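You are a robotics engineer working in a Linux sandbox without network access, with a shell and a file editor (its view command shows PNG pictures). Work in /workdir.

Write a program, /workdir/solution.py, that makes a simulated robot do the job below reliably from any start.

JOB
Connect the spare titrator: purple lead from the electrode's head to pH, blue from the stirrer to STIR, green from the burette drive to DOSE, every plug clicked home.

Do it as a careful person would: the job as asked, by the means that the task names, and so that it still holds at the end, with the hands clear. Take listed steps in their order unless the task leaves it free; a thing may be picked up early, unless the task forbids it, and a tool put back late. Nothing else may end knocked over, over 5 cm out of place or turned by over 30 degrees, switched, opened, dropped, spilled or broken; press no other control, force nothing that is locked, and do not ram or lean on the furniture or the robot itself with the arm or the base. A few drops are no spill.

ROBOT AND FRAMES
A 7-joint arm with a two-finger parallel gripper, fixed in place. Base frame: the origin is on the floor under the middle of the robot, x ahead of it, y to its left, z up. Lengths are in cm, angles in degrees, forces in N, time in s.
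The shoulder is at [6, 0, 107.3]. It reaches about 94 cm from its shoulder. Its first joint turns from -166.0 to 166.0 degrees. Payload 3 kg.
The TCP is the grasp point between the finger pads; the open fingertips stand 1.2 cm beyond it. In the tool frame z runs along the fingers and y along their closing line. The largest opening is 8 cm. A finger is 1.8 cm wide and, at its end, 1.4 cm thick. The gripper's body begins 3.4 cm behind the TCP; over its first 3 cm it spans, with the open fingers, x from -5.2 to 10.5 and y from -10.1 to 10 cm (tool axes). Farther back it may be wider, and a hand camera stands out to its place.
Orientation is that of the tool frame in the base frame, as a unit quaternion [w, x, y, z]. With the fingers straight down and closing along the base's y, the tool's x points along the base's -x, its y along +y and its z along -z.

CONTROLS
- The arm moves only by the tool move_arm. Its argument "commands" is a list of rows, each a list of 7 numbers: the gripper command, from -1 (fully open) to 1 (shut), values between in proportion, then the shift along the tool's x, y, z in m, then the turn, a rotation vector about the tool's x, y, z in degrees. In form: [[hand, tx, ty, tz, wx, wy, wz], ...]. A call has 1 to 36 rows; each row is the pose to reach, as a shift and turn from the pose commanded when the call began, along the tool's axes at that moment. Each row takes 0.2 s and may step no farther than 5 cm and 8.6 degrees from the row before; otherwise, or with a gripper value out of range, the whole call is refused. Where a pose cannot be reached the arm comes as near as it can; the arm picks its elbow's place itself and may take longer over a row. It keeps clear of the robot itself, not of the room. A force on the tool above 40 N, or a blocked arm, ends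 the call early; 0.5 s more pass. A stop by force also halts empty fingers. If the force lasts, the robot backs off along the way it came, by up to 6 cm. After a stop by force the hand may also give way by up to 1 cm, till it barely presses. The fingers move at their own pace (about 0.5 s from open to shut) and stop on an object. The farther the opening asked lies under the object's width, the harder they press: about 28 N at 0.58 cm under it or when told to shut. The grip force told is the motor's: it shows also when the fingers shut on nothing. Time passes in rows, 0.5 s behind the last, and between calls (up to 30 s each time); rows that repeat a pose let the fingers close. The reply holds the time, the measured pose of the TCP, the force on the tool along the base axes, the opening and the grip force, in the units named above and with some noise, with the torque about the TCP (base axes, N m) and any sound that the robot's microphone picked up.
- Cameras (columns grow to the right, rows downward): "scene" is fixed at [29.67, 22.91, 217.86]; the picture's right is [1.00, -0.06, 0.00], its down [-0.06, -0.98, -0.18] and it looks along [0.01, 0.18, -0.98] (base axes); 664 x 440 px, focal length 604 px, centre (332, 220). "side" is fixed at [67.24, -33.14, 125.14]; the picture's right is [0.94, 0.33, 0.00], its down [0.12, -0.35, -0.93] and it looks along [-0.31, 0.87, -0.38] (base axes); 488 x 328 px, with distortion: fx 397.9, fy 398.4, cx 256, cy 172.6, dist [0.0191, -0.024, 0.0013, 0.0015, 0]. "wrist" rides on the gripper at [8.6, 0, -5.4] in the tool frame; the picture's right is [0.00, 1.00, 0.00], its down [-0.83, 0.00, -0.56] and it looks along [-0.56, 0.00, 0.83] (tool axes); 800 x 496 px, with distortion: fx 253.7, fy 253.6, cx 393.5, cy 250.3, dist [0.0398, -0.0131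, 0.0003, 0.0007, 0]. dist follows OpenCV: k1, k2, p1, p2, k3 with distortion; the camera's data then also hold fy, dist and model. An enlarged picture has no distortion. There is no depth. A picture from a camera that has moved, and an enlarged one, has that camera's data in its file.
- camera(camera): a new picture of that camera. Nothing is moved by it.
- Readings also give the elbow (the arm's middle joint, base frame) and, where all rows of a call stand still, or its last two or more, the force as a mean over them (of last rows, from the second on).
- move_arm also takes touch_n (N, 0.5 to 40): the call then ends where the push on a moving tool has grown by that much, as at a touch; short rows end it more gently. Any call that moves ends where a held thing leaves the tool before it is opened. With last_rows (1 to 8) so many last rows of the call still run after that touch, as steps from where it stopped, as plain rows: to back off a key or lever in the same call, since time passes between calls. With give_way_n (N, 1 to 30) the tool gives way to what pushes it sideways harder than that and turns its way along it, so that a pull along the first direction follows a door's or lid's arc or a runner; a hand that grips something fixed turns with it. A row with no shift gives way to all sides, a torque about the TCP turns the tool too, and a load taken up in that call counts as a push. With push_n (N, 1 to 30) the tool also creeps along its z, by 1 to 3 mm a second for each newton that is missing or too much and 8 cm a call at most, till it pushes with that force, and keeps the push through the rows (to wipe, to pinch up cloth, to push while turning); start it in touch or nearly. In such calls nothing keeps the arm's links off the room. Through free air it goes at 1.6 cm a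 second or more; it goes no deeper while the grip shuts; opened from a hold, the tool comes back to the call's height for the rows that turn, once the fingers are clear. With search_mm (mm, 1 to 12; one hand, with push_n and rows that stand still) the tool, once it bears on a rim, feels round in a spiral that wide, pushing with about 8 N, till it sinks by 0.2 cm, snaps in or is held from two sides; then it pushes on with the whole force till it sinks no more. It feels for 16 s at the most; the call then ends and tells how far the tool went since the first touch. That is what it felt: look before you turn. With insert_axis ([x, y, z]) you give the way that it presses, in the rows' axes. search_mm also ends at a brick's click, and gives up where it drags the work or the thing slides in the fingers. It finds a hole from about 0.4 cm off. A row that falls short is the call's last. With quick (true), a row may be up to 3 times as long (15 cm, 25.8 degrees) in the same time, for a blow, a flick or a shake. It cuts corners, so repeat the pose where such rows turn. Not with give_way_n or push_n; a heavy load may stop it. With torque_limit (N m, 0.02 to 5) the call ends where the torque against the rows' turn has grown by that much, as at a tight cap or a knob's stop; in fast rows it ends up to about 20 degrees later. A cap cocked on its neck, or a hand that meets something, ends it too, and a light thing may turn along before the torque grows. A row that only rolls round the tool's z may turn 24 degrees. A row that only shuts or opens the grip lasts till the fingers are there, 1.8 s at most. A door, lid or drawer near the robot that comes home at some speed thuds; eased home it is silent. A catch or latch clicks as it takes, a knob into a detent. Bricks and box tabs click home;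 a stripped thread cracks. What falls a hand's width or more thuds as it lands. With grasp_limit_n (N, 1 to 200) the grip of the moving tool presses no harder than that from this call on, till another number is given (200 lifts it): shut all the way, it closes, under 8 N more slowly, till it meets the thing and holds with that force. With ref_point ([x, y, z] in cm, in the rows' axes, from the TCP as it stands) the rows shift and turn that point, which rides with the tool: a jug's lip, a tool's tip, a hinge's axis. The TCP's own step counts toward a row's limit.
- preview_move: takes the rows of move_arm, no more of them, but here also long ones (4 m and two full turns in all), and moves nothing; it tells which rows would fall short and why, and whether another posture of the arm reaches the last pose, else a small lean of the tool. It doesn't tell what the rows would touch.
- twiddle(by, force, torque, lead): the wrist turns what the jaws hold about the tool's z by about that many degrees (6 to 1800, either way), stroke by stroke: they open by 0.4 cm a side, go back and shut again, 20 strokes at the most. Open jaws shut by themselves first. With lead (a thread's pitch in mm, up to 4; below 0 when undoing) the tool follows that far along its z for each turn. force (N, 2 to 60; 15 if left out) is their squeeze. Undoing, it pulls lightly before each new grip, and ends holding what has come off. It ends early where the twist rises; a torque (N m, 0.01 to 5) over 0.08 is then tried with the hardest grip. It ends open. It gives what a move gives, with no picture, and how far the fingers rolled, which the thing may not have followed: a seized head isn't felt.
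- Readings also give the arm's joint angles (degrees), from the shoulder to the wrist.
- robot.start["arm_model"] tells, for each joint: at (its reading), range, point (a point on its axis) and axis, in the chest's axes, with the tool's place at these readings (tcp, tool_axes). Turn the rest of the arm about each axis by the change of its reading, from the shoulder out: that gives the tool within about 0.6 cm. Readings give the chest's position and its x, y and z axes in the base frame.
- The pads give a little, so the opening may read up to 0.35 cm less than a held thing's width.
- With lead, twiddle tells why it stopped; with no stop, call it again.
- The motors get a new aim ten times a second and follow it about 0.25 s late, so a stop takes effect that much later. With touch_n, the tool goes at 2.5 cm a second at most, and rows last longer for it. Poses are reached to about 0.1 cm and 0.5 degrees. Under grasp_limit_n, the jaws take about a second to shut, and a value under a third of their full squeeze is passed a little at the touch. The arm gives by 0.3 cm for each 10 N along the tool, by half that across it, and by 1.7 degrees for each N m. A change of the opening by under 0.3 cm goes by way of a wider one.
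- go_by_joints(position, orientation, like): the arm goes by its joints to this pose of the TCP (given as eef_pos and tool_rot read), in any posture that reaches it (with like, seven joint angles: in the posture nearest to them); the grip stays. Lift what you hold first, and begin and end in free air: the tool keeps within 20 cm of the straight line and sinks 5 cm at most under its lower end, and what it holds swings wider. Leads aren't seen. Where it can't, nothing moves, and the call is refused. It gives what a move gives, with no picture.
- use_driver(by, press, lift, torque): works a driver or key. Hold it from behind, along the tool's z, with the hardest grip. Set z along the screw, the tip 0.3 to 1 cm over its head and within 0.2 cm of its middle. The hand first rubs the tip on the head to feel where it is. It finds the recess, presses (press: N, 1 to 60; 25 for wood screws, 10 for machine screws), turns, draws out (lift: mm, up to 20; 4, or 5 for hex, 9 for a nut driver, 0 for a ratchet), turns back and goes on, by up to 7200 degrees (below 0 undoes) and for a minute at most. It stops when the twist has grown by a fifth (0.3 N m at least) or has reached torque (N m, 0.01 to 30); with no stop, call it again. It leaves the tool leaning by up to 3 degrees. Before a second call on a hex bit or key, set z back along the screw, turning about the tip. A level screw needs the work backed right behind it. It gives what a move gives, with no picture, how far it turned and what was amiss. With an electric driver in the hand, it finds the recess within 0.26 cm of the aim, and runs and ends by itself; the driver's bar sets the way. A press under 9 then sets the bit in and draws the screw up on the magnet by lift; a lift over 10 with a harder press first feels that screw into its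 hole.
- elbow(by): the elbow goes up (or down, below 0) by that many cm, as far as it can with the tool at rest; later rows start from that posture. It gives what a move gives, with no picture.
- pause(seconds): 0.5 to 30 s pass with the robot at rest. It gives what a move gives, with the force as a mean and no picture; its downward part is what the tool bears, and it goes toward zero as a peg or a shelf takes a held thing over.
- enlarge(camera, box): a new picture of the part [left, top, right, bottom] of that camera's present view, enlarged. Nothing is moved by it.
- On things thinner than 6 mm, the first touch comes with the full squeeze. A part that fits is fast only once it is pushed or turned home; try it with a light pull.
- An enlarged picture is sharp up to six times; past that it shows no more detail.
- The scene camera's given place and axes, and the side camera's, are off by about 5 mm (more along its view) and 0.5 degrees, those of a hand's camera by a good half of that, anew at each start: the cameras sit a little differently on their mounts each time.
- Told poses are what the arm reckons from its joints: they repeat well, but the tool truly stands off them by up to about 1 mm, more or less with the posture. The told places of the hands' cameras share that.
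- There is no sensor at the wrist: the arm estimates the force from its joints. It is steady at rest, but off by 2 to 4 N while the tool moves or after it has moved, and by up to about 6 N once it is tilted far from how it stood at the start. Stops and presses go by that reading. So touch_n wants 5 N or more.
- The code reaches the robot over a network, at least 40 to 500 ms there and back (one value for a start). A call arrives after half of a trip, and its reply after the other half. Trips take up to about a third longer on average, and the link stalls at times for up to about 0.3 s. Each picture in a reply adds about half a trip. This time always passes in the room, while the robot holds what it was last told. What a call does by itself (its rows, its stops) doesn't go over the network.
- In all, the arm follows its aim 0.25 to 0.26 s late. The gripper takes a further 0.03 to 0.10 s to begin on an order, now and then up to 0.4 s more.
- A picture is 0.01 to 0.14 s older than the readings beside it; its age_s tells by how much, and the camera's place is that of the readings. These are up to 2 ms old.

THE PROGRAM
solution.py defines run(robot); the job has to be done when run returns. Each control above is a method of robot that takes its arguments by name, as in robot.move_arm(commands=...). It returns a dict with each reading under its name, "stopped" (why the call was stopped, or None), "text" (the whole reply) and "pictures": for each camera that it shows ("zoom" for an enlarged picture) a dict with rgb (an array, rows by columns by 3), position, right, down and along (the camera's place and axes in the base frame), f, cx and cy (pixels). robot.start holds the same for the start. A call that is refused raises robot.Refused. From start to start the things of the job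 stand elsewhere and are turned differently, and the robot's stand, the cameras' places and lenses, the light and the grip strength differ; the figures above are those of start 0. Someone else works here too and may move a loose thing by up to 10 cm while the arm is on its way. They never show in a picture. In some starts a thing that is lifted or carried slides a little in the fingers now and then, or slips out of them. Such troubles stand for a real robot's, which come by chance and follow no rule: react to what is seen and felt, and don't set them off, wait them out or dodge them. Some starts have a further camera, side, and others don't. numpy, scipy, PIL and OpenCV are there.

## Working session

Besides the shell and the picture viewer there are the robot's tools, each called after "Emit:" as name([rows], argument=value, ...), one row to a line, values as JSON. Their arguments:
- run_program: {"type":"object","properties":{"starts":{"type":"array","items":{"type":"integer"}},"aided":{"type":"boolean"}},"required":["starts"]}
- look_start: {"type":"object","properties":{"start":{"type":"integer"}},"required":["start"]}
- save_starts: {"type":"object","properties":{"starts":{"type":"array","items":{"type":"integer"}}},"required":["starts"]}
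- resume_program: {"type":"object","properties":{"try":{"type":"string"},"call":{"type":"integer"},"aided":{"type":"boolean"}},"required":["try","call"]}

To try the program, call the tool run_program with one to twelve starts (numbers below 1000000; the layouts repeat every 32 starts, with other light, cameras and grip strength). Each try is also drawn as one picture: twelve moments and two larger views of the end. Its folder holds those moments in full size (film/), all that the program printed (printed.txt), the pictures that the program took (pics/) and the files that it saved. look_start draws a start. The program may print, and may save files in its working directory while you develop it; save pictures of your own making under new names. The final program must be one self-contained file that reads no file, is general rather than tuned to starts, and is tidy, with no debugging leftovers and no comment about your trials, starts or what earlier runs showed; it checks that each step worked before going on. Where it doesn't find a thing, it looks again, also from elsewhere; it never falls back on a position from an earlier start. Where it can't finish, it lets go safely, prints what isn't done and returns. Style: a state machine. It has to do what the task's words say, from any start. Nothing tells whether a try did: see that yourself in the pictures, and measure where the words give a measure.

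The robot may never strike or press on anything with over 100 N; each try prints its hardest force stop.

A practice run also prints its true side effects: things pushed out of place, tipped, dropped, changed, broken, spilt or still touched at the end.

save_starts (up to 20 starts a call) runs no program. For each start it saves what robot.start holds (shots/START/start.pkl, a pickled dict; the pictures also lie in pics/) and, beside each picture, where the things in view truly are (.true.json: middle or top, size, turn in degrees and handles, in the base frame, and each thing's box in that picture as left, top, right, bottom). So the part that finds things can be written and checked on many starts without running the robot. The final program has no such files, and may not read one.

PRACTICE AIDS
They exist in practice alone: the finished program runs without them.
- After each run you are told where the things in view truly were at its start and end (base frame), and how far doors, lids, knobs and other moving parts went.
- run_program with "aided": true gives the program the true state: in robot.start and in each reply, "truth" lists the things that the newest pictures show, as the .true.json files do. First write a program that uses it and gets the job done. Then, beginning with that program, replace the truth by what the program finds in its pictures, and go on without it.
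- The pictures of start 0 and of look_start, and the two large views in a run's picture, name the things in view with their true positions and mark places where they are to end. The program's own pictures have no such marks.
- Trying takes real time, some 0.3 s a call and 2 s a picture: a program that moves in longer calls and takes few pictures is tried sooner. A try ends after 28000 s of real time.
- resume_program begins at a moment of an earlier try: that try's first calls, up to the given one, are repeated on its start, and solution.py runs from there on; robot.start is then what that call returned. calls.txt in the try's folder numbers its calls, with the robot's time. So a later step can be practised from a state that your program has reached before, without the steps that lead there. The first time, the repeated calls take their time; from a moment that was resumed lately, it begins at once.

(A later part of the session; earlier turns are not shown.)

```bash
cd /workdir; cat src/80_job.py
```

```text
# ---------------------------------------------------------------- the job

LOOKOUT_HEIGHT, CARRY_HEIGHT = 27.0, 15.0
AIM = Pose([-2.3, 0, 4.2])    # where a held plug waits, seen from its socket, so that both show clearly
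TRIES_PER_SOCKET, ROUNDS = 12, 2
HOME_GAP = 0.16               # the widest gap seen between a plug and its socket that counts as none


class Job:
    """The state machine. Each state is a method that returns the next one."""

    def __init__(self, robot):
        self.arm = Arm(robot)
        self.titrator = self.bench = None
        self.socket = self.plug = self.view = None    # the socket in hand, its lying plug and where that was seen
        self.others = []                              # the other loose plugs
        self.held = None                              # the held plug's pose in the tool frame
        self.taken_at = None
        self.mouth = self.home = None                 # the socket as seen from close by; the hand with the plug in it
        self.raked, self.misses, self.rounds = [], 0, 1
        self.unchecked, self.inspected = [], False    # sockets to be looked at; whether nothing changed since all were

    def run(self):
        state = self.search
        while state:
            try:
                state = state()
            except self.arm.robot.Refused as refusal:
                print("A move was refused:", refusal)
                state = None if state == self.finish else self.finish

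    # -- helpers

    def travel(self, goal, floor):
        """Takes the hand to a pose, round whatever stands in the way and in whichever posture reaches it."""
        arm, bench = self.arm, self.bench
        points = hand_points(arm.asked_opening)
        if self.held:
            points = np.vstack([points, self.held([[1.5, 0, 0], [0, 0, -0.8]])])
        for swivel in (0, 40, -40, None):
            if arm.move(*plan_route(bench, arm.tool, goal, points, floor)):
                return True
            if arm.stopped or swivel is None:
                return False
            for axis, least in ((UP, 9), (-bench.frame.R[:, 0], 15), (UP, 22)):
                arm.move(arm.tool.shifted(max(least - np.dot(arm.tool.p - bench.frame.p, axis), 0) * axis))
            arm.change_posture(hand_at(bench.frame, 16, 0.7 * bench.side(arm.tool), 24 if self.held else 30, 0), swivel)

    def go_to_lookout(self, side, out=10.0):
        self.travel(hand_at(self.bench.frame, out, side, LOOKOUT_HEIGHT, 0), LOOKOUT_HEIGHT - 3)

    def holds_plug(self):
        return abs(self.arm.opening - SHAPES[self.socket.colour].width + 0.03) < 0.17

    def let_go(self):
        self.arm.set_opening(SHAPES[self.socket.colour].width + 1.5)
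        self.held = None

    def open_sockets(self):
        return [socket for socket in self.bench.sockets if not socket.plugged and socket.tries < TRIES_PER_SOCKET]

    def pairings(self, plugs, colour):
        """The (plug, socket) pairs that may come next. A lead's left end serves its left socket,
        and an upright socket comes last, as the other end would hang in the air."""
        sockets = sorted((s for s in self.open_sockets() if s.colour == colour), key=lambda s: self.bench.side(s.pose))
        if len(sockets) == 1:
            return [(plug, sockets[0]) for plug in plugs]
        if len(plugs) == 2:
            pairs = zip(sorted(plugs, key=self.bench.side), sockets)
        else:
            pairs = [(plug, sockets[int(self.bench.heading(plug) > 0)]) for plug in plugs]
        return sorted(((plug, socket) for plug, socket in pairs if not socket.upright),
                      key=lambda pair: self.bench.sockets.index(pair[1]))

    def room(self, margin=0.3):
        return self.bench.chart.grown(self.bench.heights(self.others), margin)

    def seat(self, socket):
        """The pose of the plug in a socket, in the socket's frame, as seen from where the hand is; or None."""
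        view = self.arm.zoom(socket.pose(PLUG_ENDS), 1.0)
        mouth = refit_socket(view, socket)
        plug = fit_seated_plug(view, socket.colour, mouth)
        return plug and mouth.inverse() * plug

    # -- states

    def search(self):
        """Looks round from high up for the titrator's row of sockets."""
        arm, height = self.arm, self.arm.tool.p[2]
        for bearing, reach, lean in ((20, 42, 5), (0, 48, 15), (45, 48, 15), (-30, 46, 10), (75, 46, 10),
                                     (20, 55, 0), (20, 35, 25), (-60, 46, 10)):
            arm.move(Pose([0, 0, height], level_axes(bearing)) * Pose([reach, 0, 0], hand_axes(lean)))
            view = arm.look()
            learn_optics(view)
            self.titrator = find_titrator(view)
            if self.titrator:
                return self.survey
        return self.finish

    def survey(self):
        """Measures the devices, the electrode's head and the bench from several sides."""
        arm, frame = self.arm, self.titrator.shifted(-SOCKET_HEIGHT * UP)
        for shift in (0, -5, 4):
            views = []
            for side, heading in ((-14, -10), (14, 10)):
                arm.move(hand_at(frame, 10, side + shift, LOOKOUT_HEIGHT, 0, heading))
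                views.append(arm.look())
            faces = {"titrator": self.titrator, "stirrer": find_device(views, self.titrator, "blue"),
                     "drive": find_device(views, self.titrator, "green")}
            head = faces["stirrer"] and find_head(views[-1], faces["stirrer"])
            if not (head and faces["drive"]):
                continue
            heads = [arm.zoom(head([1, 0, 0]), 2.5)]
            arm.move(hand_at(frame, 7, frame.local(head.p)[1] + 9 + shift / 2, LOOKOUT_HEIGHT - 3, 0, -35))
            views.append(arm.look())
            heads.append(arm.zoom(head([1, 0, 0]), 2.5))
            arm.move(hand_at(frame, 14, 12, 22, 12), hand_at(frame, 12, shift / 2, 13, 22))
            close = [arm.look()] + [arm.zoom(face([[0, y, 0] for y in FACES[name].values()]), 3.0)
                                    for name, face in faces.items()]
            faces, seen = fit_faces(views + close, faces)
            head = fit_head(heads, head)
            if head and min(seen.values()) >= 2:
                self.bench = Bench(faces, head, views)
                return self.choose
            arm.move(hand_at(frame, 12, 0, LOOKOUT_HEIGHT, 0))
        return self.finish

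    def choose(self):
        """Takes up the first lead that still has an open socket."""
        if self.arm.heard("pop"):
            self.unchecked = [socket for socket in self.bench.sockets if socket.plugged]
        if self.unchecked:
            return self.check
        if not self.open_sockets():
            return self.inspect
        self.socket, self.raked = self.open_sockets()[0], []
        return self.locate

    def locate(self):
        """Looks for the lead's loose plugs, from as many places as it takes, and picks one."""
        bench, colour = self.bench, self.socket.colour
        if self.socket.tries >= TRIES_PER_SOCKET:
            return self.choose
        self.socket.tries += 1
        here = np.clip(bench.side(self.arm.tool), -14, 14)
        for side in [here] + sorted((-26, -9, 9, 28), key=lambda side: abs(side - here)):
            self.go_to_lookout(side)
            self.view = self.arm.look()
            bench.note_clutter(self.view)
            plugs = {name: bench.find_plugs(self.view, name) for name in HUES}
            pairs = self.pairings(plugs[colour], colour)
            for state, (plug, socket) in itertools.product((self.grasp, self.rake), pairs):
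                self.plug, self.socket = plug, socket
                self.others = [other for found in plugs.values() for other in found if other is not plug]
                if plan_grasp(bench, self.room(), plug, socket) if state == self.grasp else self.stroke():
                    return state
        self.socket.tries += TRIES_PER_SOCKET // 2
        return self.locate

    def stroke(self):
        return plan_rake(self.bench, self.view, self.plug, self.socket, self.others, self.raked)

    def rake(self):
        """Draws a lead away from the devices with the fingertips, to make room for the hand."""
        stroke = self.stroke()
        if stroke:
            arm = self.arm
            arm.asked_opening, start, end = stroke
            self.raked.append(start)
            if self.travel(start.shifted(2 * UP), 20):
                arm.lower(start)
                if arm.tool.p[2] < start.p[2] + 0.6:
                    arm.move(start, end, step=1.5)
                arm.move(arm.tool * Pose([-0.3, 0, -0.5]), arm.tool.shifted(5 * UP))
        return self.locate

    def grasp(self):
        """Measures the plug from close by, where it lies now, and takes it."""
        arm, colour, room = self.arm, self.socket.colour, self.room(0.15)
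        plug, views = self.plug, []
        arm.asked_opening = SHAPES[colour].width + GRASP_SPARE
        stop, floor = Pose(plug([-1, 0, 19]), level_axes(plug.heading) @ hand_axes(5)), 22
        while len(views) < 2:
            if not self.travel(stop, floor):
                return self.locate
            views.append(arm.zoom(plug(PLUG_ENDS), 1.5))
            plug, seen = fit_lying_plug(views, colour, plug)
            if seen < 0.5:
                return self.locate
            pose = plan_grasp(self.bench, room, plug, self.socket)
            if not pose:
                return self.rake
            stop, floor = pose.shifted(2.5 * UP), 0
        arm.lower(pose)
        if arm.tool.p[2] > pose.p[2] + 0.25:
            arm.move(pose.shifted(5 * UP))
            return self.rake
        arm.set_opening(0.0)
        if not self.holds_plug():
            crowded = arm.opening > SHAPES[colour].width
            self.let_go()
            arm.move(pose.shifted(5 * UP))
            return self.rake if crowded else self.locate
        held = arm.tool.inverse() * plug
        self.held = Pose(held.p * [1, 0, 1], rotation([0, np.degrees(np.arctan2(-held.R[2, 0], held.R[0, 0])), 0]))
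        self.taken_at, self.misses = arm.tool, 0
        return self.carry

    def carry(self):
        """Brings the plug before its socket."""
        arrived = self.travel(self.socket.pose * AIM * self.held.inverse(), CARRY_HEIGHT)
        if not self.holds_plug():
            self.let_go()
            return self.locate
        return self.aim if arrived else self.put_down

    def aim(self):
        """Sees how the plug now sits in the fingers, and sets its pin before the hole."""
        arm, socket = self.arm, self.socket
        plug = arm.tool * self.held
        plug = fit_held_plug(arm.zoom(plug([[0, 0, 0], BODY_REAR]), 1.5), socket.colour, plug) or plug
        self.held, self.mouth = arm.tool.inverse() * plug, refit_socket(arm.zoom(socket.pose.p, 1.8), socket)
        for tilt in (0, 2, 4):
            home = self.mouth * Pose([0, 0, 0], level_axes(0, -tilt)) * self.held.inverse()
            if socket.lean < 29 or self.mouth.local(home(HAND_FRONT))[:, 0].max() < -0.1:
                break
        else:
            return self.put_down
        self.home = home
        arm.heard("snap")
        before = home.shifted(-(SHAPES[socket.colour].pin + 0.35) * self.mouth.R[:, 0])
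        arm.move(before.shifted(-0.5 * self.mouth.R[:, 0]), before, step=1.5)
        if not self.holds_plug():
            self.let_go()
            return self.locate
        return self.insert

    def insert(self):
        """Slides the pin in, feeling for the hole if it meets the rim, and pushes the plug until it clicks."""
        arm, axis = self.arm, self.mouth.R[:, 0]
        gap = lambda: np.dot(self.home.p - arm.tool.p, axis)
        pin = SHAPES[self.socket.colour].pin
        if gap() > 0.7:
            arm.move(arm.tool.shifted((gap() - 0.55) * axis), step=0.25, touch_n=9)
        if gap() > pin - 0.2:
            arm.feel_in(axis, 20, 4 + 2 * self.misses)
        if gap() < pin - 0.2 and "snap" not in arm.sounds:
            arm.press(arm.tool.shifted((gap() + 0.8) * axis), 22 + 4 * self.misses, 0.12)
        if arm.heard("snap") or gap() < 0.45:
            return self.release
        self.misses += 1
        arm.move(arm.tool.shifted((gap() - pin - 1.0) * axis), step=0.3)
        return self.carry if self.misses < 3 else self.put_down

    def release(self):
        """Lets go of the plug and draws the fingers off it."""
        self.let_go()
        self.arm.move(self.arm.tool.shifted(self.socket.pose.R @ [-0.5, 0, 5.5]))
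        self.socket.plugged, self.inspected = True, False
        self.unchecked = [self.socket]
        return self.choose

    def check(self):
        """Looks across a socket, from further places if need be, to see that its plug is in and leaves no gap."""
        bench = self.bench
        socket = self.socket = self.unchecked.pop(0)
        side, seen = bench.side(socket.pose), []
        away = 1.0 if side > 12 else -1.0
        for shift in (0, 2, -2) if socket.upright else (9 * away, -7 * away, 0):
            self.go_to_lookout(side + shift, 10.0 if socket.upright else 4.0)
            plug = self.seat(socket)
            if plug and plug.p[0] > -HOME_GAP:
                return self.choose
            seen += [plug] if plug else []
            if len(seen) == 2:
                break
        socket.plugged = False
        if not seen:
            return self.choose
        self.plug = socket.pose * Pose([np.mean([plug.p[0] for plug in seen]), 0, 0])
        return self.regrip

    def regrip(self):
        """Takes hold of a plug that sticks in its socket without being home."""
        arm, socket = self.arm, self.socket
        socket.tries += 3
        pose = grasp_of(self.plug, socket.colour, socket.lean + 2).shifted(socket.pose.R @ [-0.1, 0, -0.3])
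        arm.asked_opening = SHAPES[socket.colour].width + 1.5
        if socket.tries < TRIES_PER_SOCKET and self.travel(pose.shifted(socket.pose.R @ [-0.5, 0, 5.5]), 22):
            arm.move(pose, step=0.6, touch_n=10)
            arm.set_opening(0.0)
            if not self.holds_plug():
                return self.release
            self.held = arm.tool.inverse() * self.plug
            self.mouth, self.home, self.misses = socket.pose, socket.pose * self.held.inverse(), 0
            return self.insert
        return self.choose

    def put_down(self):
        """Lays the plug back where it was taken, to take it anew."""
        arm = self.arm
        if self.travel(self.taken_at.shifted(1.5 * UP), CARRY_HEIGHT):
            arm.move(self.taken_at, step=0.5, touch_n=6)
        self.let_go()
        arm.move(arm.tool.shifted(5 * UP))
        return self.locate

    def inspect(self):
        """Has every plug looked at once more, since the last one was handled."""
        if self.inspected:
            if self.rounds == ROUNDS or all(socket.plugged for socket in self.bench.sockets):
                return self.finish
            self.rounds += 1
            for socket in self.bench.sockets:
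                socket.tries = 0
            return self.choose
        self.inspected = True
        plugged = [socket for socket in self.bench.sockets if socket.plugged]
        self.unchecked = sorted(plugged, key=lambda socket: self.bench.side(socket.pose))
        return self.choose

    def finish(self):
        """Ends with an empty hand, clear of everything, and tells what isn't done."""
        if self.bench is None:
            print("Not done: the devices and their sockets weren't found, so no lead is connected.")
            return None
        if self.held:
            self.let_go()
        self.go_to_lookout(-8)
        for socket in self.bench.sockets:
            if not socket.plugged:
                print(f"Not done: the {socket.colour} lead isn't home in {socket.name}.")
        return None


def run(robot):
    Job(robot).run()
```

```bash
cd /workdir; cat src/60_bench.py src/65_hand.py
```

```text
# ---------------------------------------------------------------- the bench
# The bench frame has its origin under the titrator's middle socket, x pointing into the devices and y to the left.

# Blocks that make up each device: from x, to x, half width, height.
DEVICE_BLOCKS = {"titrator": [(0, 14.5, 9.0, 15.5)],
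                 "stirrer": [(0, 13, 5.5, 9.3), (4.2, 13.5, 1.3, 19.3), (10.5, 13.5, 1.0, 23.5)],
                 "drive": [(0, 14, 5.1, 10.3), (1.0, 6.2, 2.5, 21.5), (5.5, 14, 5.1, 22.5)]}
CLUTTER_HEIGHT = 10.0
TRACE_STEP, TRACE_LENGTH = 0.5, 26.0


class Socket:
    """A socket, and how far the hand must lean back to bring a plug home in it."""

    def __init__(self, name, colour, pose, lean):
        self.name, self.colour, self.pose, self.lean = name, colour, pose, lean
        self.upright = pose.R[2, 0] < -0.5
        self.plugged, self.tries = False, 0


class Chart:
    """A top view of the bench; rows run toward the devices, columns to the left."""
    CELL = 0.15
    CORNER, EXTENT = np.array([-30.0, -54.0]), np.array([45.0, 108.0])

    def __init__(self, frame):
        self.frame, self.shape = frame, tuple(np.round(self.EXTENT / self.CELL).astype(int))
        self.places = np.indices(self.shape).transpose(1, 2, 0) * self.CELL + self.CORNER
        self.x, self.y = self.places[..., 0], self.places[..., 1]

    def pixels(self, view, height):
        return view.project(self.frame(np.dstack([self.places, np.full(self.shape, height)])))

    def coloured(self, view, colour, height):
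        pixels = self.pixels(view, height)
        return (sample(view.masks[colour], pixels) > 0.5) & view.shows(pixels)

    def cells(self, points):
        """The rows and columns under base frame points, kept within the chart."""
        cells = np.round((self.frame.local(points)[..., :2] - self.CORNER) / self.CELL).astype(int)
        return tuple(np.moveaxis(np.clip(cells, 0, np.array(self.shape) - 1), -1, 0))

    def block(self, pose, back, front, half_width):
        """The cells under a rectangle that lies along a pose's x."""
        rows, columns = self.cells(pose([[back, -half_width, 0], [front, -half_width, 0],
                                         [front, half_width, 0], [back, half_width, 0]]))
        return cv2.fillConvexPoly(np.zeros(self.shape, np.uint8), np.column_stack([columns, rows]), 1) > 0

    def disc(self, radius):
        size = 2 * int(round(radius / self.CELL)) + 1
        return cv2.getStructuringElement(cv2.MORPH_ELLIPSE, (size, size))

    def grown(self, cells, radius):
        return cv2.dilate(cells.astype(np.float32), self.disc(radius)).astype(cells.dtype)

    def thick(self, cells, radius):
        """Those parts of a mask that a disc of this radius fits into."""
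        return cv2.morphologyEx(cells.astype(np.uint8), cv2.MORPH_OPEN, self.disc(radius)) > 0


class Bench:
    """The devices with their sockets, and what else stands and lies before them."""

    def __init__(self, faces, head, views):
        titrator = faces["titrator"]
        self.frame = titrator.shifted(-SOCKET_HEIGHT * UP)
        self.chart = chart = Chart(self.frame)
        on_titrator = lambda colour: titrator * Pose([0, FACES["titrator"][colour], 0])
        self.sockets = [Socket("pH", "purple", on_titrator("purple"), 29.5),
                        Socket("the electrode's head", "purple", head, 25.0),
                        Socket("the stirrer", "blue", faces["stirrer"], 26.0),
                        Socket("STIR", "blue", on_titrator("blue"), 29.5),
                        Socket("the burette drive", "green", faces["drive"], 26.0),
                        Socket("DOSE", "green", on_titrator("green"), 29.5)]
        self.devices = np.max([chart.block(faces[name], *block[:3]) * np.float32(block[3])
                               for name, blocks in DEVICE_BLOCKS.items() for block in blocks], axis=0)
        bare, shown = zip(*(self.bare(view) for view in views))
        self.ever_bare, shown = np.any(bare, axis=0), np.any(shown, axis=0)
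        rows = np.flatnonzero(self.ever_bare.sum(axis=1) > 0.5 * shown.sum(axis=1))
        columns = np.flatnonzero(self.ever_bare.sum(axis=0) > 0.25 * shown.sum(axis=0))
        self.top = np.zeros(chart.shape, bool)
        self.top[rows[0] + 2:, columns[0] + 2:columns[-1] - 1] = True
        self.depth = -chart.x[rows[0], 0]
        self.clutter = np.zeros(chart.shape, bool)
        for view in views:
            self.note_clutter(view)

    def side(self, pose):
        return self.frame.local(pose.p)[1]

    def heading(self, pose):
        """The heading of a plug, or of a hand with its camera behind, counted the way the wrist can turn."""
        x, y, _ = pose.R[:, 1] @ self.frame.R
        return wrap(np.degrees(np.arctan2(-x, y)) - 35) + 35

    def bare(self, view):
        """The cells that show the bare bench, and all that the view shows."""
        chart = self.chart
        pixels = chart.pixels(view, 0.0)
        shown, shade = view.shows(pixels), np.log(sample(view.rgb, pixels) + 8)
        light = shade.mean(axis=2)
        hue = shade - light[..., None]
        strip = shown & (np.abs(chart.x + 9) < 7) & (np.abs(chart.y) < 28)
        alike = np.linalg.norm(hue - np.median(hue[strip], axis=0), axis=2) < 0.09
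        return shown & alike & (np.abs(light - np.median(light[strip]) + 0.1) < 0.5), shown

    def leads(self, view, height):
        """The cells under anything that has a lead's colour, if it lies at this height."""
        return np.any([self.chart.coloured(view, colour, height) for colour in HUES], axis=0)

    def note_clutter(self, view):
        """Notes what stands on the bench besides the leads, where the devices don't hide it."""
        chart = self.chart
        bare, shown = self.bare(view)
        self.ever_bare |= bare
        leads = chart.grown(self.leads(view, 0.0), 0.45)
        other = self.top & ~bare & ~leads & ((chart.x < -0.8) | ~self.ever_bare) & (self.devices == 0)
        self.clutter = np.where(shown, chart.thick(other & shown, 0.9), self.clutter)

    def heights(self, plugs=()):
        """How high things stand over each cell, with these loose plugs."""
        chart = self.chart
        layers = [self.devices, self.clutter * np.float32(CLUTTER_HEIGHT)]
        layers += [chart.block(socket.pose, -4, 0, 0.9) * np.float32(SOCKET_HEIGHT + 0.8)
                   for socket in self.sockets if socket.plugged and not socket.upright]
        layers += [chart.block(plug, -3.7, 0.9, 0.7) * np.float32(1.3) for plug in plugs]
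        return np.max(layers, axis=0)

    def clears(self, heights, points):
        return bool(np.all(points[:, 2] - self.frame.p[2] > heights[self.chart.cells(points)]))

    def plug_patches(self, view, colour):
        """Poses, up to their sense, for the patches of a colour that are as thick as a plug."""
        chart, height = self.chart, SHAPES[colour].height / 2
        cells = chart.thick(chart.coloured(view, colour, height) & (self.devices == 0), 0.45)
        count, labels, stats, _ = cv2.connectedComponentsWithStats(cells.astype(np.uint8))
        seats = view.project([socket.pose(BODY_MIDDLE) for socket in self.sockets if socket.colour == colour])
        for label in range(1, count):
            if 1.3 < stats[label, cv2.CC_STAT_AREA] * chart.CELL ** 2 < 13:
                places = chart.places[labels == label]
                axis = np.linalg.eigh(np.cov(places.T))[1][:, 1]
                middle = self.frame * Pose([*places.mean(axis=0), height], level_axes(np.degrees(np.arctan2(*axis[::-1]))))
                if np.linalg.norm(seats - view.project(middle.p), axis=1).min() > 1.5 * view.scale(middle.p):
                    yield middle * Pose(-BODY_MIDDLE)

    def find_plugs(self, view, colour):
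        """The poses of the plugs of a colour that lie on the bench, the surest first."""
        found = []
        for guess in self.plug_patches(view, colour):
            pose, seen = fit_lying_plug([view], colour, guess)
            evidence, pose = max(((tail_evidence(view, colour, p), p) for p in (pose, turned_round(pose))),
                                 key=lambda sense: sense[0])
            if seen > 0.3 and evidence > 1.1 and self.chart.grown(self.top, 2.5)[self.chart.cells(pose.p)]:
                found.append((seen + evidence, pose))
        return [pose for _, pose in sorted(found, key=lambda plug: -plug[0])][:2]

    def trace_lead(self, view, colour, plug):
        """Bench x and y along a loose plug and the stretch of its cable that follows, from its front on."""
        own = cv2.GaussianBlur(self.chart.coloured(view, colour, CABLE_RADIUS).astype(np.float32), (0, 0), 1.3)
        path = [self.frame.local(plug([-back, 0, 0]))[:2] for back in np.arange(0, 4.6, TRACE_STEP)]
        heading, lost = np.radians(plug.heading - self.frame.heading + 180), 0
        bends = np.radians(np.arange(-24, 25, 3))[:, None]
        while len(path) * TRACE_STEP < TRACE_LENGTH and lost < 5:
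            angles = heading + bends * [1, 1.3, 1.5, 1.6]
            ahead = path[-1] + TRACE_STEP * np.cumsum(np.dstack([np.cos(angles), np.sin(angles)]), axis=1)
            support = sample(own, ((ahead - Chart.CORNER) / Chart.CELL)[..., ::-1])
            best = np.argmax(support.mean(axis=1) - 0.15 * np.abs(bends[:, 0]))
            heading, lost = angles[best, 0], 0 if support[best, 0] > 0.15 else lost + 1
            path.append(ahead[best, 0])
        return np.array(path[:len(path) - lost])


# ---------------------------------------------------------------- planning for the hand

GRASP_BACK = 2.6      # from a plug's front face to the TCP
GRASP_SPARE = 0.6     # how much wider than the plug the fingers come down: too little for a cable to get between
GRASP_GAP = 0.44      # from the bench to the fingertips in a grasp, so that they pass over cables
RAKE_GAP = 0.12       # and in a stroke that is to catch a cable
FINGER_THICKNESS = 1.4


def prism(profile, half_width):
    """Points on a part of the hand that has this profile in the tool's x and z."""
    corners = np.array(profile, float)
    rim = np.vstack([np.linspace(a, b, int(np.linalg.norm(b - a)) + 1, endpoint=False)
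                     for a, b in zip(corners, np.roll(corners, -1, axis=0))])
    return np.array([[x, y, z] for y in np.linspace(-half_width, half_width, int(2.5 * half_width) + 2) for x, z in rim])


HAND_FRONT = prism([(-5.2, -4.65), (-2.9, -4.65), (-2.9, -8.4), (-5.2, -8.4)], 1.4)
HAND = np.vstack([HAND_FRONT,
                  prism([(-1.7, -3.4), (1.7, -3.4), (3.0, -11), (-3.0, -11)], 10.1),
                  prism([(-4.6, -11), (4.6, -11), (4.6, -22), (-4.6, -22)], 9.0),
                  prism([(7.45, -6.2), (9.45, -4.85), (11.1, -7.0), (9.1, -8.5), (3.0, -10.0)], 1.3)])
FINGER_PROFILE = [(-0.86, 0.95), (-0.6, 1.2), (0.6, 1.2), (0.86, 0.95), (1.0, -3.4), (-1.0, -3.4)]


@lru_cache
def hand_points(opening, closing=False):
    """Points on the hand; when it is closing, also on all that its fingers pass through."""
    if closing:
        return np.vstack([HAND, prism(FINGER_PROFILE, opening / 2 + FINGER_THICKNESS)])
    finger = prism(FINGER_PROFILE, FINGER_THICKNESS / 2)
    return np.vstack([HAND] + [finger + [0, side * (opening + FINGER_THICKNESS) / 2, 0] for side in (-1, 1)])


def tip_drop(lean):
    """How far the fingertips reach below the TCP."""
    return max(z * np.cos(np.radians(lean)) + x * np.sin(np.radians(lean)) for x, z in FINGER_PROFILE) + 0.03


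def hand_at(frame, out, side, height, lean, heading=0.0):
    """A pose of the hand before the devices."""
    return frame * Pose([-out, side, height], level_axes(heading) @ hand_axes(lean))


def grasp_of(plug, colour, lean):
    """The hand's pose for holding a plug by the rear of its body."""
    return plug * Pose([-GRASP_BACK, 0, GRASP_GAP + tip_drop(lean) - SHAPES[colour].height / 2], hand_axes(lean))


def plan_grasp(bench, heights, plug, socket):
    """A pose in which the hand can take a lying plug, or None."""
    points = hand_points(SHAPES[socket.colour].width + GRASP_SPARE, closing=True)
    for dip in (plug.dip, 0.0):
        pose = grasp_of(Pose(plug.p, level_axes(plug.heading, dip)), socket.colour, socket.lean)
        if bench.heading(plug) > -140 and bench.clears(heights, pose(points)):
            return pose
    return None


def between(start, end, count):
    """Poses spread evenly along a straight move."""
    spin = rotation_vector(start.R.T @ end.R)
    return [Pose(start.p + (end.p - start.p) * s, start.R @ rotation(spin * s)) for s in np.arange(1, count + 1) / count]


def rake_starts(bench, heights, lead):
    """Poses in which a fingertip stands right behind a lead, as (cost, opening, pose, index of the lead's point)."""
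    radii = np.interp(TRACE_STEP * np.arange(len(lead)), [BODY_LENGTH, BODY_LENGTH + SLEEVE_LENGTH], [1.1, CABLE_RADIUS])
    for index in range(2, len(lead) - 2, 2):
        run = lead[index + 2] - lead[index - 2]
        if abs(run[1]) < 0.6 * np.linalg.norm(run):
            continue
        nearby = np.abs(np.arange(len(lead)) - index) < 9
        for opening, finger in ((0.0, 0), (3.0, -1), (3.0, 1), (7.6, -1), (7.6, 1)):
            touched = nearby & (np.abs(lead[:, 1] - lead[index, 1]) < (0.8 if finger else 1.5))
            innermost = np.max(lead[touched, 0] + radii[touched])
            for (cost, spare, lean), heading in itertools.product(((0, 0.8, 27), (1.5, 0.4, 27), (3, 0.4, 33)), (0, -15, 15)):
                tip = hand_at(bench.frame, -innermost - spare, lead[index, 1], RAKE_GAP + tip_drop(lean), lean, heading)
                pose = tip * Pose([0, -finger * (opening + FINGER_THICKNESS) / 2, 0])
                if bench.clears(heights, pose(hand_points(opening))):
                    yield cost + abs(heading) / 6 + opening / 5, opening, pose, index
                    break


def raked(bench, plug, hook, reach):
    """Where a plug will lie when its lead, at reach from its front, is drawn out to hook (bench x and y)."""
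    heading = bench.heading(plug)
    angle = max(90 - 6 * (reach - 4), 25)
    angle = np.copysign(min(angle, abs(heading)) if reach > 4 else angle, heading)
    chord = level_axes((angle + np.copysign(90, heading)) / 2 if reach > 4 else angle)[:2, 0]
    return bench.frame * Pose([*(hook + reach * chord), bench.frame.local(plug.p)[2]], level_axes(angle))


def plan_rake(bench, view, plug, socket, others, earlier):
    """A stroke of the fingertips that draws a plug to where it can be taken: (opening, start, end), or None.

    It keeps the fingertips off cables and other plugs, and away from the starts of earlier strokes.
    """
    chart, outward = bench.chart, -bench.frame.R[:, 0]
    crowded, fixed = chart.grown(bench.heights(others), 0.15), chart.grown(bench.heights(), 0.15)
    roomy = np.maximum(chart.grown(bench.heights(), 0.9), chart.grown(bench.heights(others), 0.3))
    lead, cables = bench.trace_lead(view, socket.colour, plug), bench.leads(view, CABLE_RADIUS)
    best, least = None, np.inf
    for cost, opening, start, index in rake_starts(bench, crowded, lead):
        tips = start([[0.6, side * (opening / 2 + y), 1.2] for side in (-1, 1) for y in (0.1, 0.7, 1.3)])
        gaps = bench.frame.local(tips)[:, None, :2] - lead
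        caught = np.flatnonzero(np.any((np.abs(gaps[..., 1]) < 0.3) & (np.abs(gaps[..., 0] - 1.5) < 1.5), axis=0))
        index = min([index, *caught])
        reach = TRACE_STEP * index
        cost += (0.6 * abs(reach - 6.5) + 6 * np.any(cables[chart.cells(tips)])
                 + 5 * sum(np.linalg.norm(start.p - pose.p) < 2 for pose in earlier))
        slack, points = bench.frame.local(start.p)[0] - lead[index, 0], hand_points(opening)
        for length in np.arange(1.0, bench.depth - 5.5 + bench.frame.local(start.p)[0], 1.0):
            end = start.shifted(length * outward)
            if cost + 0.2 * length > least or not bench.clears(fixed, end(points)):
                break
            if length > slack + 2:
                goal = raked(bench, plug, lead[index] - [length - slack + 0.7, 0], reach)
                doubt = 0 if plan_grasp(bench, roomy, goal, socket) else 8 + 0.5 * abs(bench.frame.local(end.p)[0] + 14)
                total = cost + 0.2 * length + doubt + 3 * (not bench.clears(crowded, end(points)))
                if total < least:
                    best, least = (opening, start, end), total
    return best


def plan_route(bench, start, goal, points, floor):
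    """Stations from one pose of the hand to another: the lowest clear way, at floor's height or more."""
    heights, frame = bench.chart.grown(bench.heights(), 1.0), bench.frame

    def moved(pose, out, height):
        x, y, z = frame.local(pose.p)
        return Pose(frame([min(x, -out), y, max(z, height)]), pose.R)

    lean = lambda pose: np.degrees(np.arctan2(-pose.R[2, 0], -pose.R[2, 2]))
    halfway = frame.R @ level_axes((bench.heading(start) + bench.heading(goal)) / 2) @ hand_axes((lean(start) + lean(goal)) / 2)
    for height, out in itertools.product([floor] + [h for h in (16, 22, 28, 34) if h > floor], (-np.inf, 8, 13)):
        first, last = moved(start, out, height), moved(goal, out, height)
        middle = Pose((first.p + last.p) / 2, halfway)
        if all(bench.clears(heights + 0.5, pose(points)) for pose in between(first, middle, 10) + between(middle, last, 10)):
            break
    return [moved(start, -np.inf, height), first, middle, last, moved(goal, -np.inf, height), goal]
```

```bash
cd /workdir; cat src/70_arm.py src/50_plugs.py
```

```text
# ---------------------------------------------------------------- the arm

SHOULDER_X = 6.0


class Arm:
    """Moves the hand through poses and takes pictures with it."""

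    def __init__(self, robot):
        self.robot, self.optics, self.asked_opening = robot, Optics(), 8.0
        self.sounds = ""
        self.note(robot.start)
        self.wide = View(robot.start["pictures"]["wrist"], self.tool, self.opening, self.optics)

    def note(self, reply):
        w, x, y, z = reply["tool_rot"]
        self.tool = Pose(reply["eef_pos"], Rotation.from_quat([x, y, z, w]).as_matrix())
        self.opening = reply["grip_width"]
        self.stopped = bool(reply.get("stopped"))
        self.sounds += str(reply.get("heard", ""))

    def heard(self, sound):
        """Whether a sound was heard since it was last asked for."""
        heard, self.sounds = sound in self.sounds, self.sounds.replace(sound, "")
        return heard

    def rows(self, poses):
        """The poses as rows of a call that begins where the hand is."""
        steps = [self.tool.inverse() * pose for pose in poses]
        grip = float(np.clip(1 - self.asked_opening / 4, -1, 1))
        return [[grip, *(step.p / 100).tolist(), *rotation_vector(step.R).tolist()] for step in steps]

    def move(self, *stations, step=4.6, turn=8.2, **options):
        """Goes through the stations in straight lines; returns whether nothing stopped it."""
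        path = []
        for last, station in zip((self.tool, *stations), stations):
            steps = max(np.linalg.norm(station.p - last.p) / step,
                        np.linalg.norm(rotation_vector(last.R.T @ station.R)) / turn)
            path += between(last, station, int(np.ceil(steps - 1e-3)))
        while path:
            count = 1
            while count < min(36, len(path)) and np.linalg.norm(rotation_vector(self.tool.R.T @ path[count].R)) < 165:
                count += 1
            self.note(self.robot.move_arm(commands=self.rows(path[:count]), **options))
            if self.stopped or np.linalg.norm(self.tool.p - path[count - 1].p) > 0.9:
                return False
            path = path[count:]
        return True

    def lower(self, goal):
        """Comes down on a pose from above, gently at the end; stops where the fingers touch something."""
        self.move(goal.shifted(1.2 * UP))
        self.move(goal, step=0.24, touch_n=8)

    def change_posture(self, goal, swivel):
        """Goes to a pose in free air with the wrist bent the way that leaves it most room."""
        bearing = np.degrees(np.arctan2(goal.p[1], goal.p[0] - SHOULDER_X))
        roll = wrap(bearing - np.degrees(np.arctan2(-goal.R[0, 1], goal.R[1, 1])) + 45) - 45
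        x, y, z, w = Rotation.from_matrix(goal.R).as_quat().tolist()
        self.note(self.robot.go_by_joints(position=goal.p.tolist(), orientation=[w, x, y, z],
                                          like=[bearing - swivel, -10, swivel, 140, 0, 50, roll]))

    def set_opening(self, opening):
        self.asked_opening = opening
        self.note(self.robot.move_arm(commands=self.rows([self.tool] * 2)))

    def press(self, goal, force, step):
        """Creeps toward a pose until the push has grown by force, and takes the load off; tells if it got there."""
        arrived = self.move(goal, step=step, touch_n=force)
        if arrived and np.linalg.norm(self.tool.p - goal.p) > 0.2:
            self.move(self.tool.shifted(self.tool.p - goal.p))
        return arrived

    def feel_in(self, direction, force, width):
        """Presses along a direction while feeling round (width in mm) for a hole."""
        self.note(self.robot.move_arm(commands=self.rows([self.tool] * 3), push_n=force, search_mm=width,
                                      insert_axis=(direction @ self.tool.R).tolist()))

    def look(self):
        picture = self.robot.camera(camera="wrist")["pictures"]["wrist"]
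        self.wide = View(picture, self.tool, self.opening, self.optics)
        return self.wide

    def zoom(self, points, margin):
        """An enlarged picture of the part of the present view that holds the points, with a margin in cm."""
        wide = self.wide
        points = wide.tool(self.tool.local(np.atleast_2d(points)))
        pixels = wide.project(points)
        half = np.ptp(pixels, axis=0) / 2 + margin * wide.scale(points[0])
        half = wide.size * np.clip(np.max(half / wide.size), 1 / 12, 0.45)
        middle = np.clip((pixels.min(axis=0) + pixels.max(axis=0)) / 2, half + 1, wide.size - half - 1)
        box = np.round(np.concatenate([middle - half, middle + half])).astype(int).tolist()
        picture = self.robot.enlarge(camera="wrist", box=box)["pictures"]["zoom"]
        return View(picture, self.tool, self.opening, self.optics)


# ---------------------------------------------------------------- plugs
# A plug's pose has its origin in the middle of the body's front face and x pointing along the pin.

BODY_LENGTH, SLEEVE_LENGTH, CABLE_RADIUS = 3.0, 1.0, 0.2


def polygon(radius, corners, phase=0.0):
    angle = np.radians(phase) + np.arange(corners) * 2 * np.pi / corners
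    return radius * np.column_stack([np.cos(angle), np.sin(angle)])


def section_at(x, section):
    return np.column_stack([np.full(len(section), x), section])


class Shape:
    """The build of one kind of plug; its body's edges are rounded by bevel."""

    def __init__(self, width, height, pin, section, bevel, rolls):
        self.width, self.height, self.pin, self.rolls = width, height, pin, rolls
        self.roll_spread = 2.0 if len(rolls) == 1 else 30.0
        inset = section * (1 - 2 * bevel / np.array([width, height]))
        self.corners = np.vstack([section_at(x, s) for depth, s in
                                  ((0, inset), (0.3 * bevel, 0.3 * inset + 0.7 * section), (bevel, section))
                                  for x in (-depth, depth - BODY_LENGTH)])


def rounded_box(width, height, radius):
    arc = polygon(radius, 16, 11.25)
    return arc + np.sign(arc) * [width / 2 - radius, height / 2 - radius]


OCTAGON = polygon(0.7, 8, 22.5)
SHAPES = {"purple": Shape(1.293, 1.293, 1.0, OCTAGON, 0.04, (0, -11, 11, 22)),
          "blue": Shape(1.293, 1.293, 1.4, OCTAGON, 0.04, (0, -11, 11, 22)),
          "green": Shape(1.7, 1.3, 0.9, rounded_box(1.7, 1.3, 0.15), 0.15, (0,))}
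BODY_MIDDLE, BODY_REAR = np.array([-BODY_LENGTH / 2, 0, 0]), np.array([-BODY_LENGTH, 0, 0])
PLUG_ENDS = np.array([[1.0, 0, 0], [-BODY_LENGTH - SLEEVE_LENGTH, 0, 0]])
SLEEVE = np.vstack([section_at(-BODY_LENGTH, polygon(0.42, 10)),
                    section_at(-BODY_LENGTH - SLEEVE_LENGTH, polygon(0.28, 10))])


def hull(pixels):
    """The indices of the pixels' convex hull, in order."""
    return cv2.convexHull(pixels.astype(np.float32), returnPoints=False).ravel()


def depth_inside(pixels, shape):
    """How deep each pixel lies in the convex hull of a shape's pixels (below 0 outside)."""
    contour = shape[hull(shape)].astype(np.float32)
    return np.array([cv2.pointPolygonTest(contour, (float(u), float(v)), True) for u, v in pixels])


def silhouette(view, pose, corners, count):
    """The outline of a convex body as a view sees it."""
    pixels = view.project(pose(corners))
    order = hull(pixels)
    order = np.append(order, order[0])
    length = np.concatenate([[0], np.cumsum(np.linalg.norm(np.diff(pixels[order], axis=0), axis=1) + 1e-9)])
    at = (np.arange(count) + 0.5) / count * length[-1]
    i = np.searchsorted(length, at) - 1
    start, tangents = corners[order[i]], corners[order[i + 1]] - corners[order[i]]
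    share = (at - length[i]) / (length[i + 1] - length[i])
    return Outline(start + share[:, None] * tangents, tangents, corners.mean(axis=0))


def match_body(view, colour, pose, reach):
    """Matches a plug's silhouette, leaving out what its own sleeve hides. The reach is in cm."""
    outline = silhouette(view, pose, SHAPES[colour].corners, 56)
    if pose.local(view.camera.p)[0] < -BODY_LENGTH:
        hidden = depth_inside(view.project(pose(outline.points)), view.project(pose(SLEEVE))) > -1
        outline = outline.only(~hidden)
    return Match(view, view.tints[colour], outline, pose, max(1.5, reach * view.scale(pose.p)), 4)


def fit_plug(views, colour, guess, pivot, spread, reaches):
    """Fits a plug within a spread of a guess: shifts, and turns about a pivot.

    Returns its pose and for each view the share of its outline that was seen there.
    """
    placed = lambda x: (guess * Pose(pivot)).nudged(x) * Pose(-pivot)
    x = np.zeros(6)
    for reach in reaches:
        matches = [match_body(view, colour, placed(x), reach) for view in views]
        blurs = [max(0.5, 0.25 * reach * view.scale(guess.p)) for view in views]
        x = solve(lambda x: np.concatenate([m.misses(placed(x)) / b for m, b in zip(matches, blurs)]),
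                  x, lambda x: x / np.array(spread))
    pose = placed(x)
    return pose, [m.agreement(pose, max(1.0, 0.06 * m.view.scale(pose.p))) for m in matches]


def fit_lying_plug(views, colour, guess):
    """Fits a plug on the bench. One view can't tell its height and dip, which then stay as guessed."""
    shape = SHAPES[colour]
    spread = (2, 2, 0.02, 3, 0.5, 40) if len(views) == 1 else (2, 2, 0.2, shape.roll_spread, 3, 40)
    fits = [fit_plug(views, colour, guess.nudged([0, 0, 0, roll, 0, 0]), BODY_MIDDLE, spread, (0.6, 0.4, 0.25, 0.15, 0.1))
            for roll in (shape.rolls if len(views) > 1 else [0])]
    pose, seen = max(fits, key=lambda fit: sum(fit[1]))
    return Pose(pose.p, level_axes(pose.heading, pose.dip)), min(seen)


def fit_seated_plug(view, colour, mouth):
    """The pose of a plug that sticks in a socket, or None where none is seen."""
    fits = [fit_plug([view], colour, mouth * Pose([-gap, 0, 0]), np.zeros(3), (1, 0.04, 0.04, 12, 2, 3),
                     (0.4, 0.25, 0.15, 0.1)) for gap in (0.0, 0.5, 1.0)]
    pose, (seen,) = max(fits, key=lambda fit: fit[1])
    return pose if seen > 0.5 else None


def fit_held_plug(view, colour, guess):
    """The pose of the plug between the fingers, seen from behind, or None where it isn't seen."""
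    shape, tint, rear = SHAPES[colour], view.purity(colour), guess * Pose(BODY_REAR)
    placed = lambda x: rear.nudged(x) * Pose(-BODY_REAR)
    marks = (Outline.of_circle(0.41, 24, -BODY_LENGTH).inside_out()
             + Outline.of_circle(CABLE_RADIUS, 16, -BODY_LENGTH - SLEEVE_LENGTH))
    outline = lambda pose: silhouette(view, pose, shape.corners, 64) + marks

    slides = np.array(list(itertools.product(np.arange(-0.9, 0.91, 0.3), [0], np.arange(-0.9, 0.91, 0.04))))
    steps, best = np.array([0.05, 0.15]) * view.scale(rear.p), -np.inf
    for roll, pitch in itertools.product(shape.rolls, range(-16, 17, 2)):
        pose = placed(np.array([0, 0, 0, roll, pitch, 0.0]))
        edges = outline(pose)
        _, normals = edges.drawn(view, pose)
        pixels = view.project(pose(edges.points)[None] + (slides @ rear.R.T)[:, None])
        drop = np.mean([sample(tint, pixels - s * normals) - sample(tint, pixels + s * normals) for s in steps], axis=0)
        contrast = drop.mean(axis=1) - 0.002 * abs(pitch) - 0.04 * np.linalg.norm(slides, axis=1)
        if contrast.max() > best:
            best, x = contrast.max(), np.array([*slides[np.argmax(contrast)], roll, pitch, 0])

    spread = np.array([0.4, 0.1, 0.5, shape.roll_spread, 8.0, 0.3])
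    for reach in (0.12, 0.08, 0.05, 0.03):
        pixels = reach * view.scale(rear.p)
        match = Match(view, tint, outline(placed(x)), placed(x), pixels, 0.06)
        x = solve(lambda x: match.misses(placed(x)) / (0.3 * pixels), x, lambda x: x / spread)
    seen = match.agreement(placed(x), 0.025 * view.scale(rear.p))
    return placed(x) * Pose([0, 0, 0], rotation([-x[3], 0, 0])) if seen > 0.5 else None


def tail_evidence(view, colour, pose):
    """How much what lies behind a plug's body looks like a dark sleeve and a cable (0 to 2)."""
    behind = lambda steps, sides: pose([[-BODY_LENGTH - s, y, 0.15] for s in steps for y in sides])
    beside = view.project(pose([[x, y, -0.7] for x in (-4, -2, 0) for y in (-1.8, 1.8)]))
    around = np.percentile(-sample(view.dark, beside), 60)
    sleeve = view.project(behind((0.4, 0.6, 0.8), (-0.1, 0.1)))
    dark = (-sample(view.dark, sleeve) < 0.62 * around) & (sample(view.tints[colour], sleeve) < 0.12 * around)
    cable = view.project(behind((1.4, 1.8, 2.2), np.arange(-0.6, 0.61, 0.15)))
    coloured = sample(view.masks[colour], cable).reshape(3, -1).max(axis=1)
    return dark.mean() + coloured.mean()


def turned_round(pose):
    return pose * Pose(BODY_REAR, level_axes(180))


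# ---------------------------------------------------------------- the electrode

HEAD_RADIUS, HEAD_LENGTH = 0.85, 2.33
HEAD = np.vstack([section_at(x, polygon(HEAD_RADIUS, 24)) for x in (0, HEAD_LENGTH)])


def find_head(view, stirrer):
    """The pose of the socket in the electrode's head, which stands over the stirrer, or None."""
    count, _, stats, middles = cv2.connectedComponentsWithStats(view.masks["purple"].astype(np.uint8))
    for label in range(1, count):
        middle = view.on_plane([middles[label]], stirrer([5.5, 0, 0]), stirrer.R[:, 0])[0]
        _, side, height = stirrer.local(middle)
        head = Pose(middle + HEAD_LENGTH / 2 * UP, level_axes(stirrer.heading + 180, 90))
        drawn = view.project(head(HEAD)).astype(np.float32)
        share = stats[label, cv2.CC_STAT_AREA] / max(cv2.contourArea(drawn[hull(drawn)]), 1)
        if abs(side) < 4 and 6 < height < 20 and 0.55 < share < 1.6:
            return head
    return None


def fit_head(views, head):
    """Fits the electrode's head to views from different sides; None where they don't agree."""
    x = np.zeros(3)
    for reach in (1.0, 0.6, 0.3, 0.15, 0.1):
        pose = head * Pose(x)
        matches = [Match(view, view.tints["purple"], silhouette(view, pose, HEAD, 64), pose,
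                         reach * view.scale(head.p), 3) for view in views]
        x = solve(lambda x: np.concatenate([m.misses(head * Pose(x)) / (0.25 * reach * m.view.scale(head.p))
                                            for m in matches]), x, lambda x: x / 3)
    head = head * Pose(x)
    return head if all(m.agreement(head, 0.08 * m.view.scale(head.p)) > 0.55 for m in matches) else None


def refit_socket(view, socket):
    """A socket's pose, shifted to where an enlarged view shows its rim."""
    placed = lambda x: socket.pose * Pose(x)
    rim = silhouette(view, socket.pose, HEAD, 64) if socket.upright else RING
    x, scale = np.zeros(3), view.scale(socket.pose.p)
    for reach in (0.35, 0.15, 0.08):
        match = Match(view, view.tints[socket.colour], rim, placed(x), reach * scale, 2)
        x = solve(lambda x: match.misses(placed(x)) / (0.3 * reach * scale), x, lambda x: x / [0.07, 0.15, 0.15])
    return placed(x) if match.agreement(placed(x), max(1.5, 0.04 * scale)) > 0.4 else socket.pose
```

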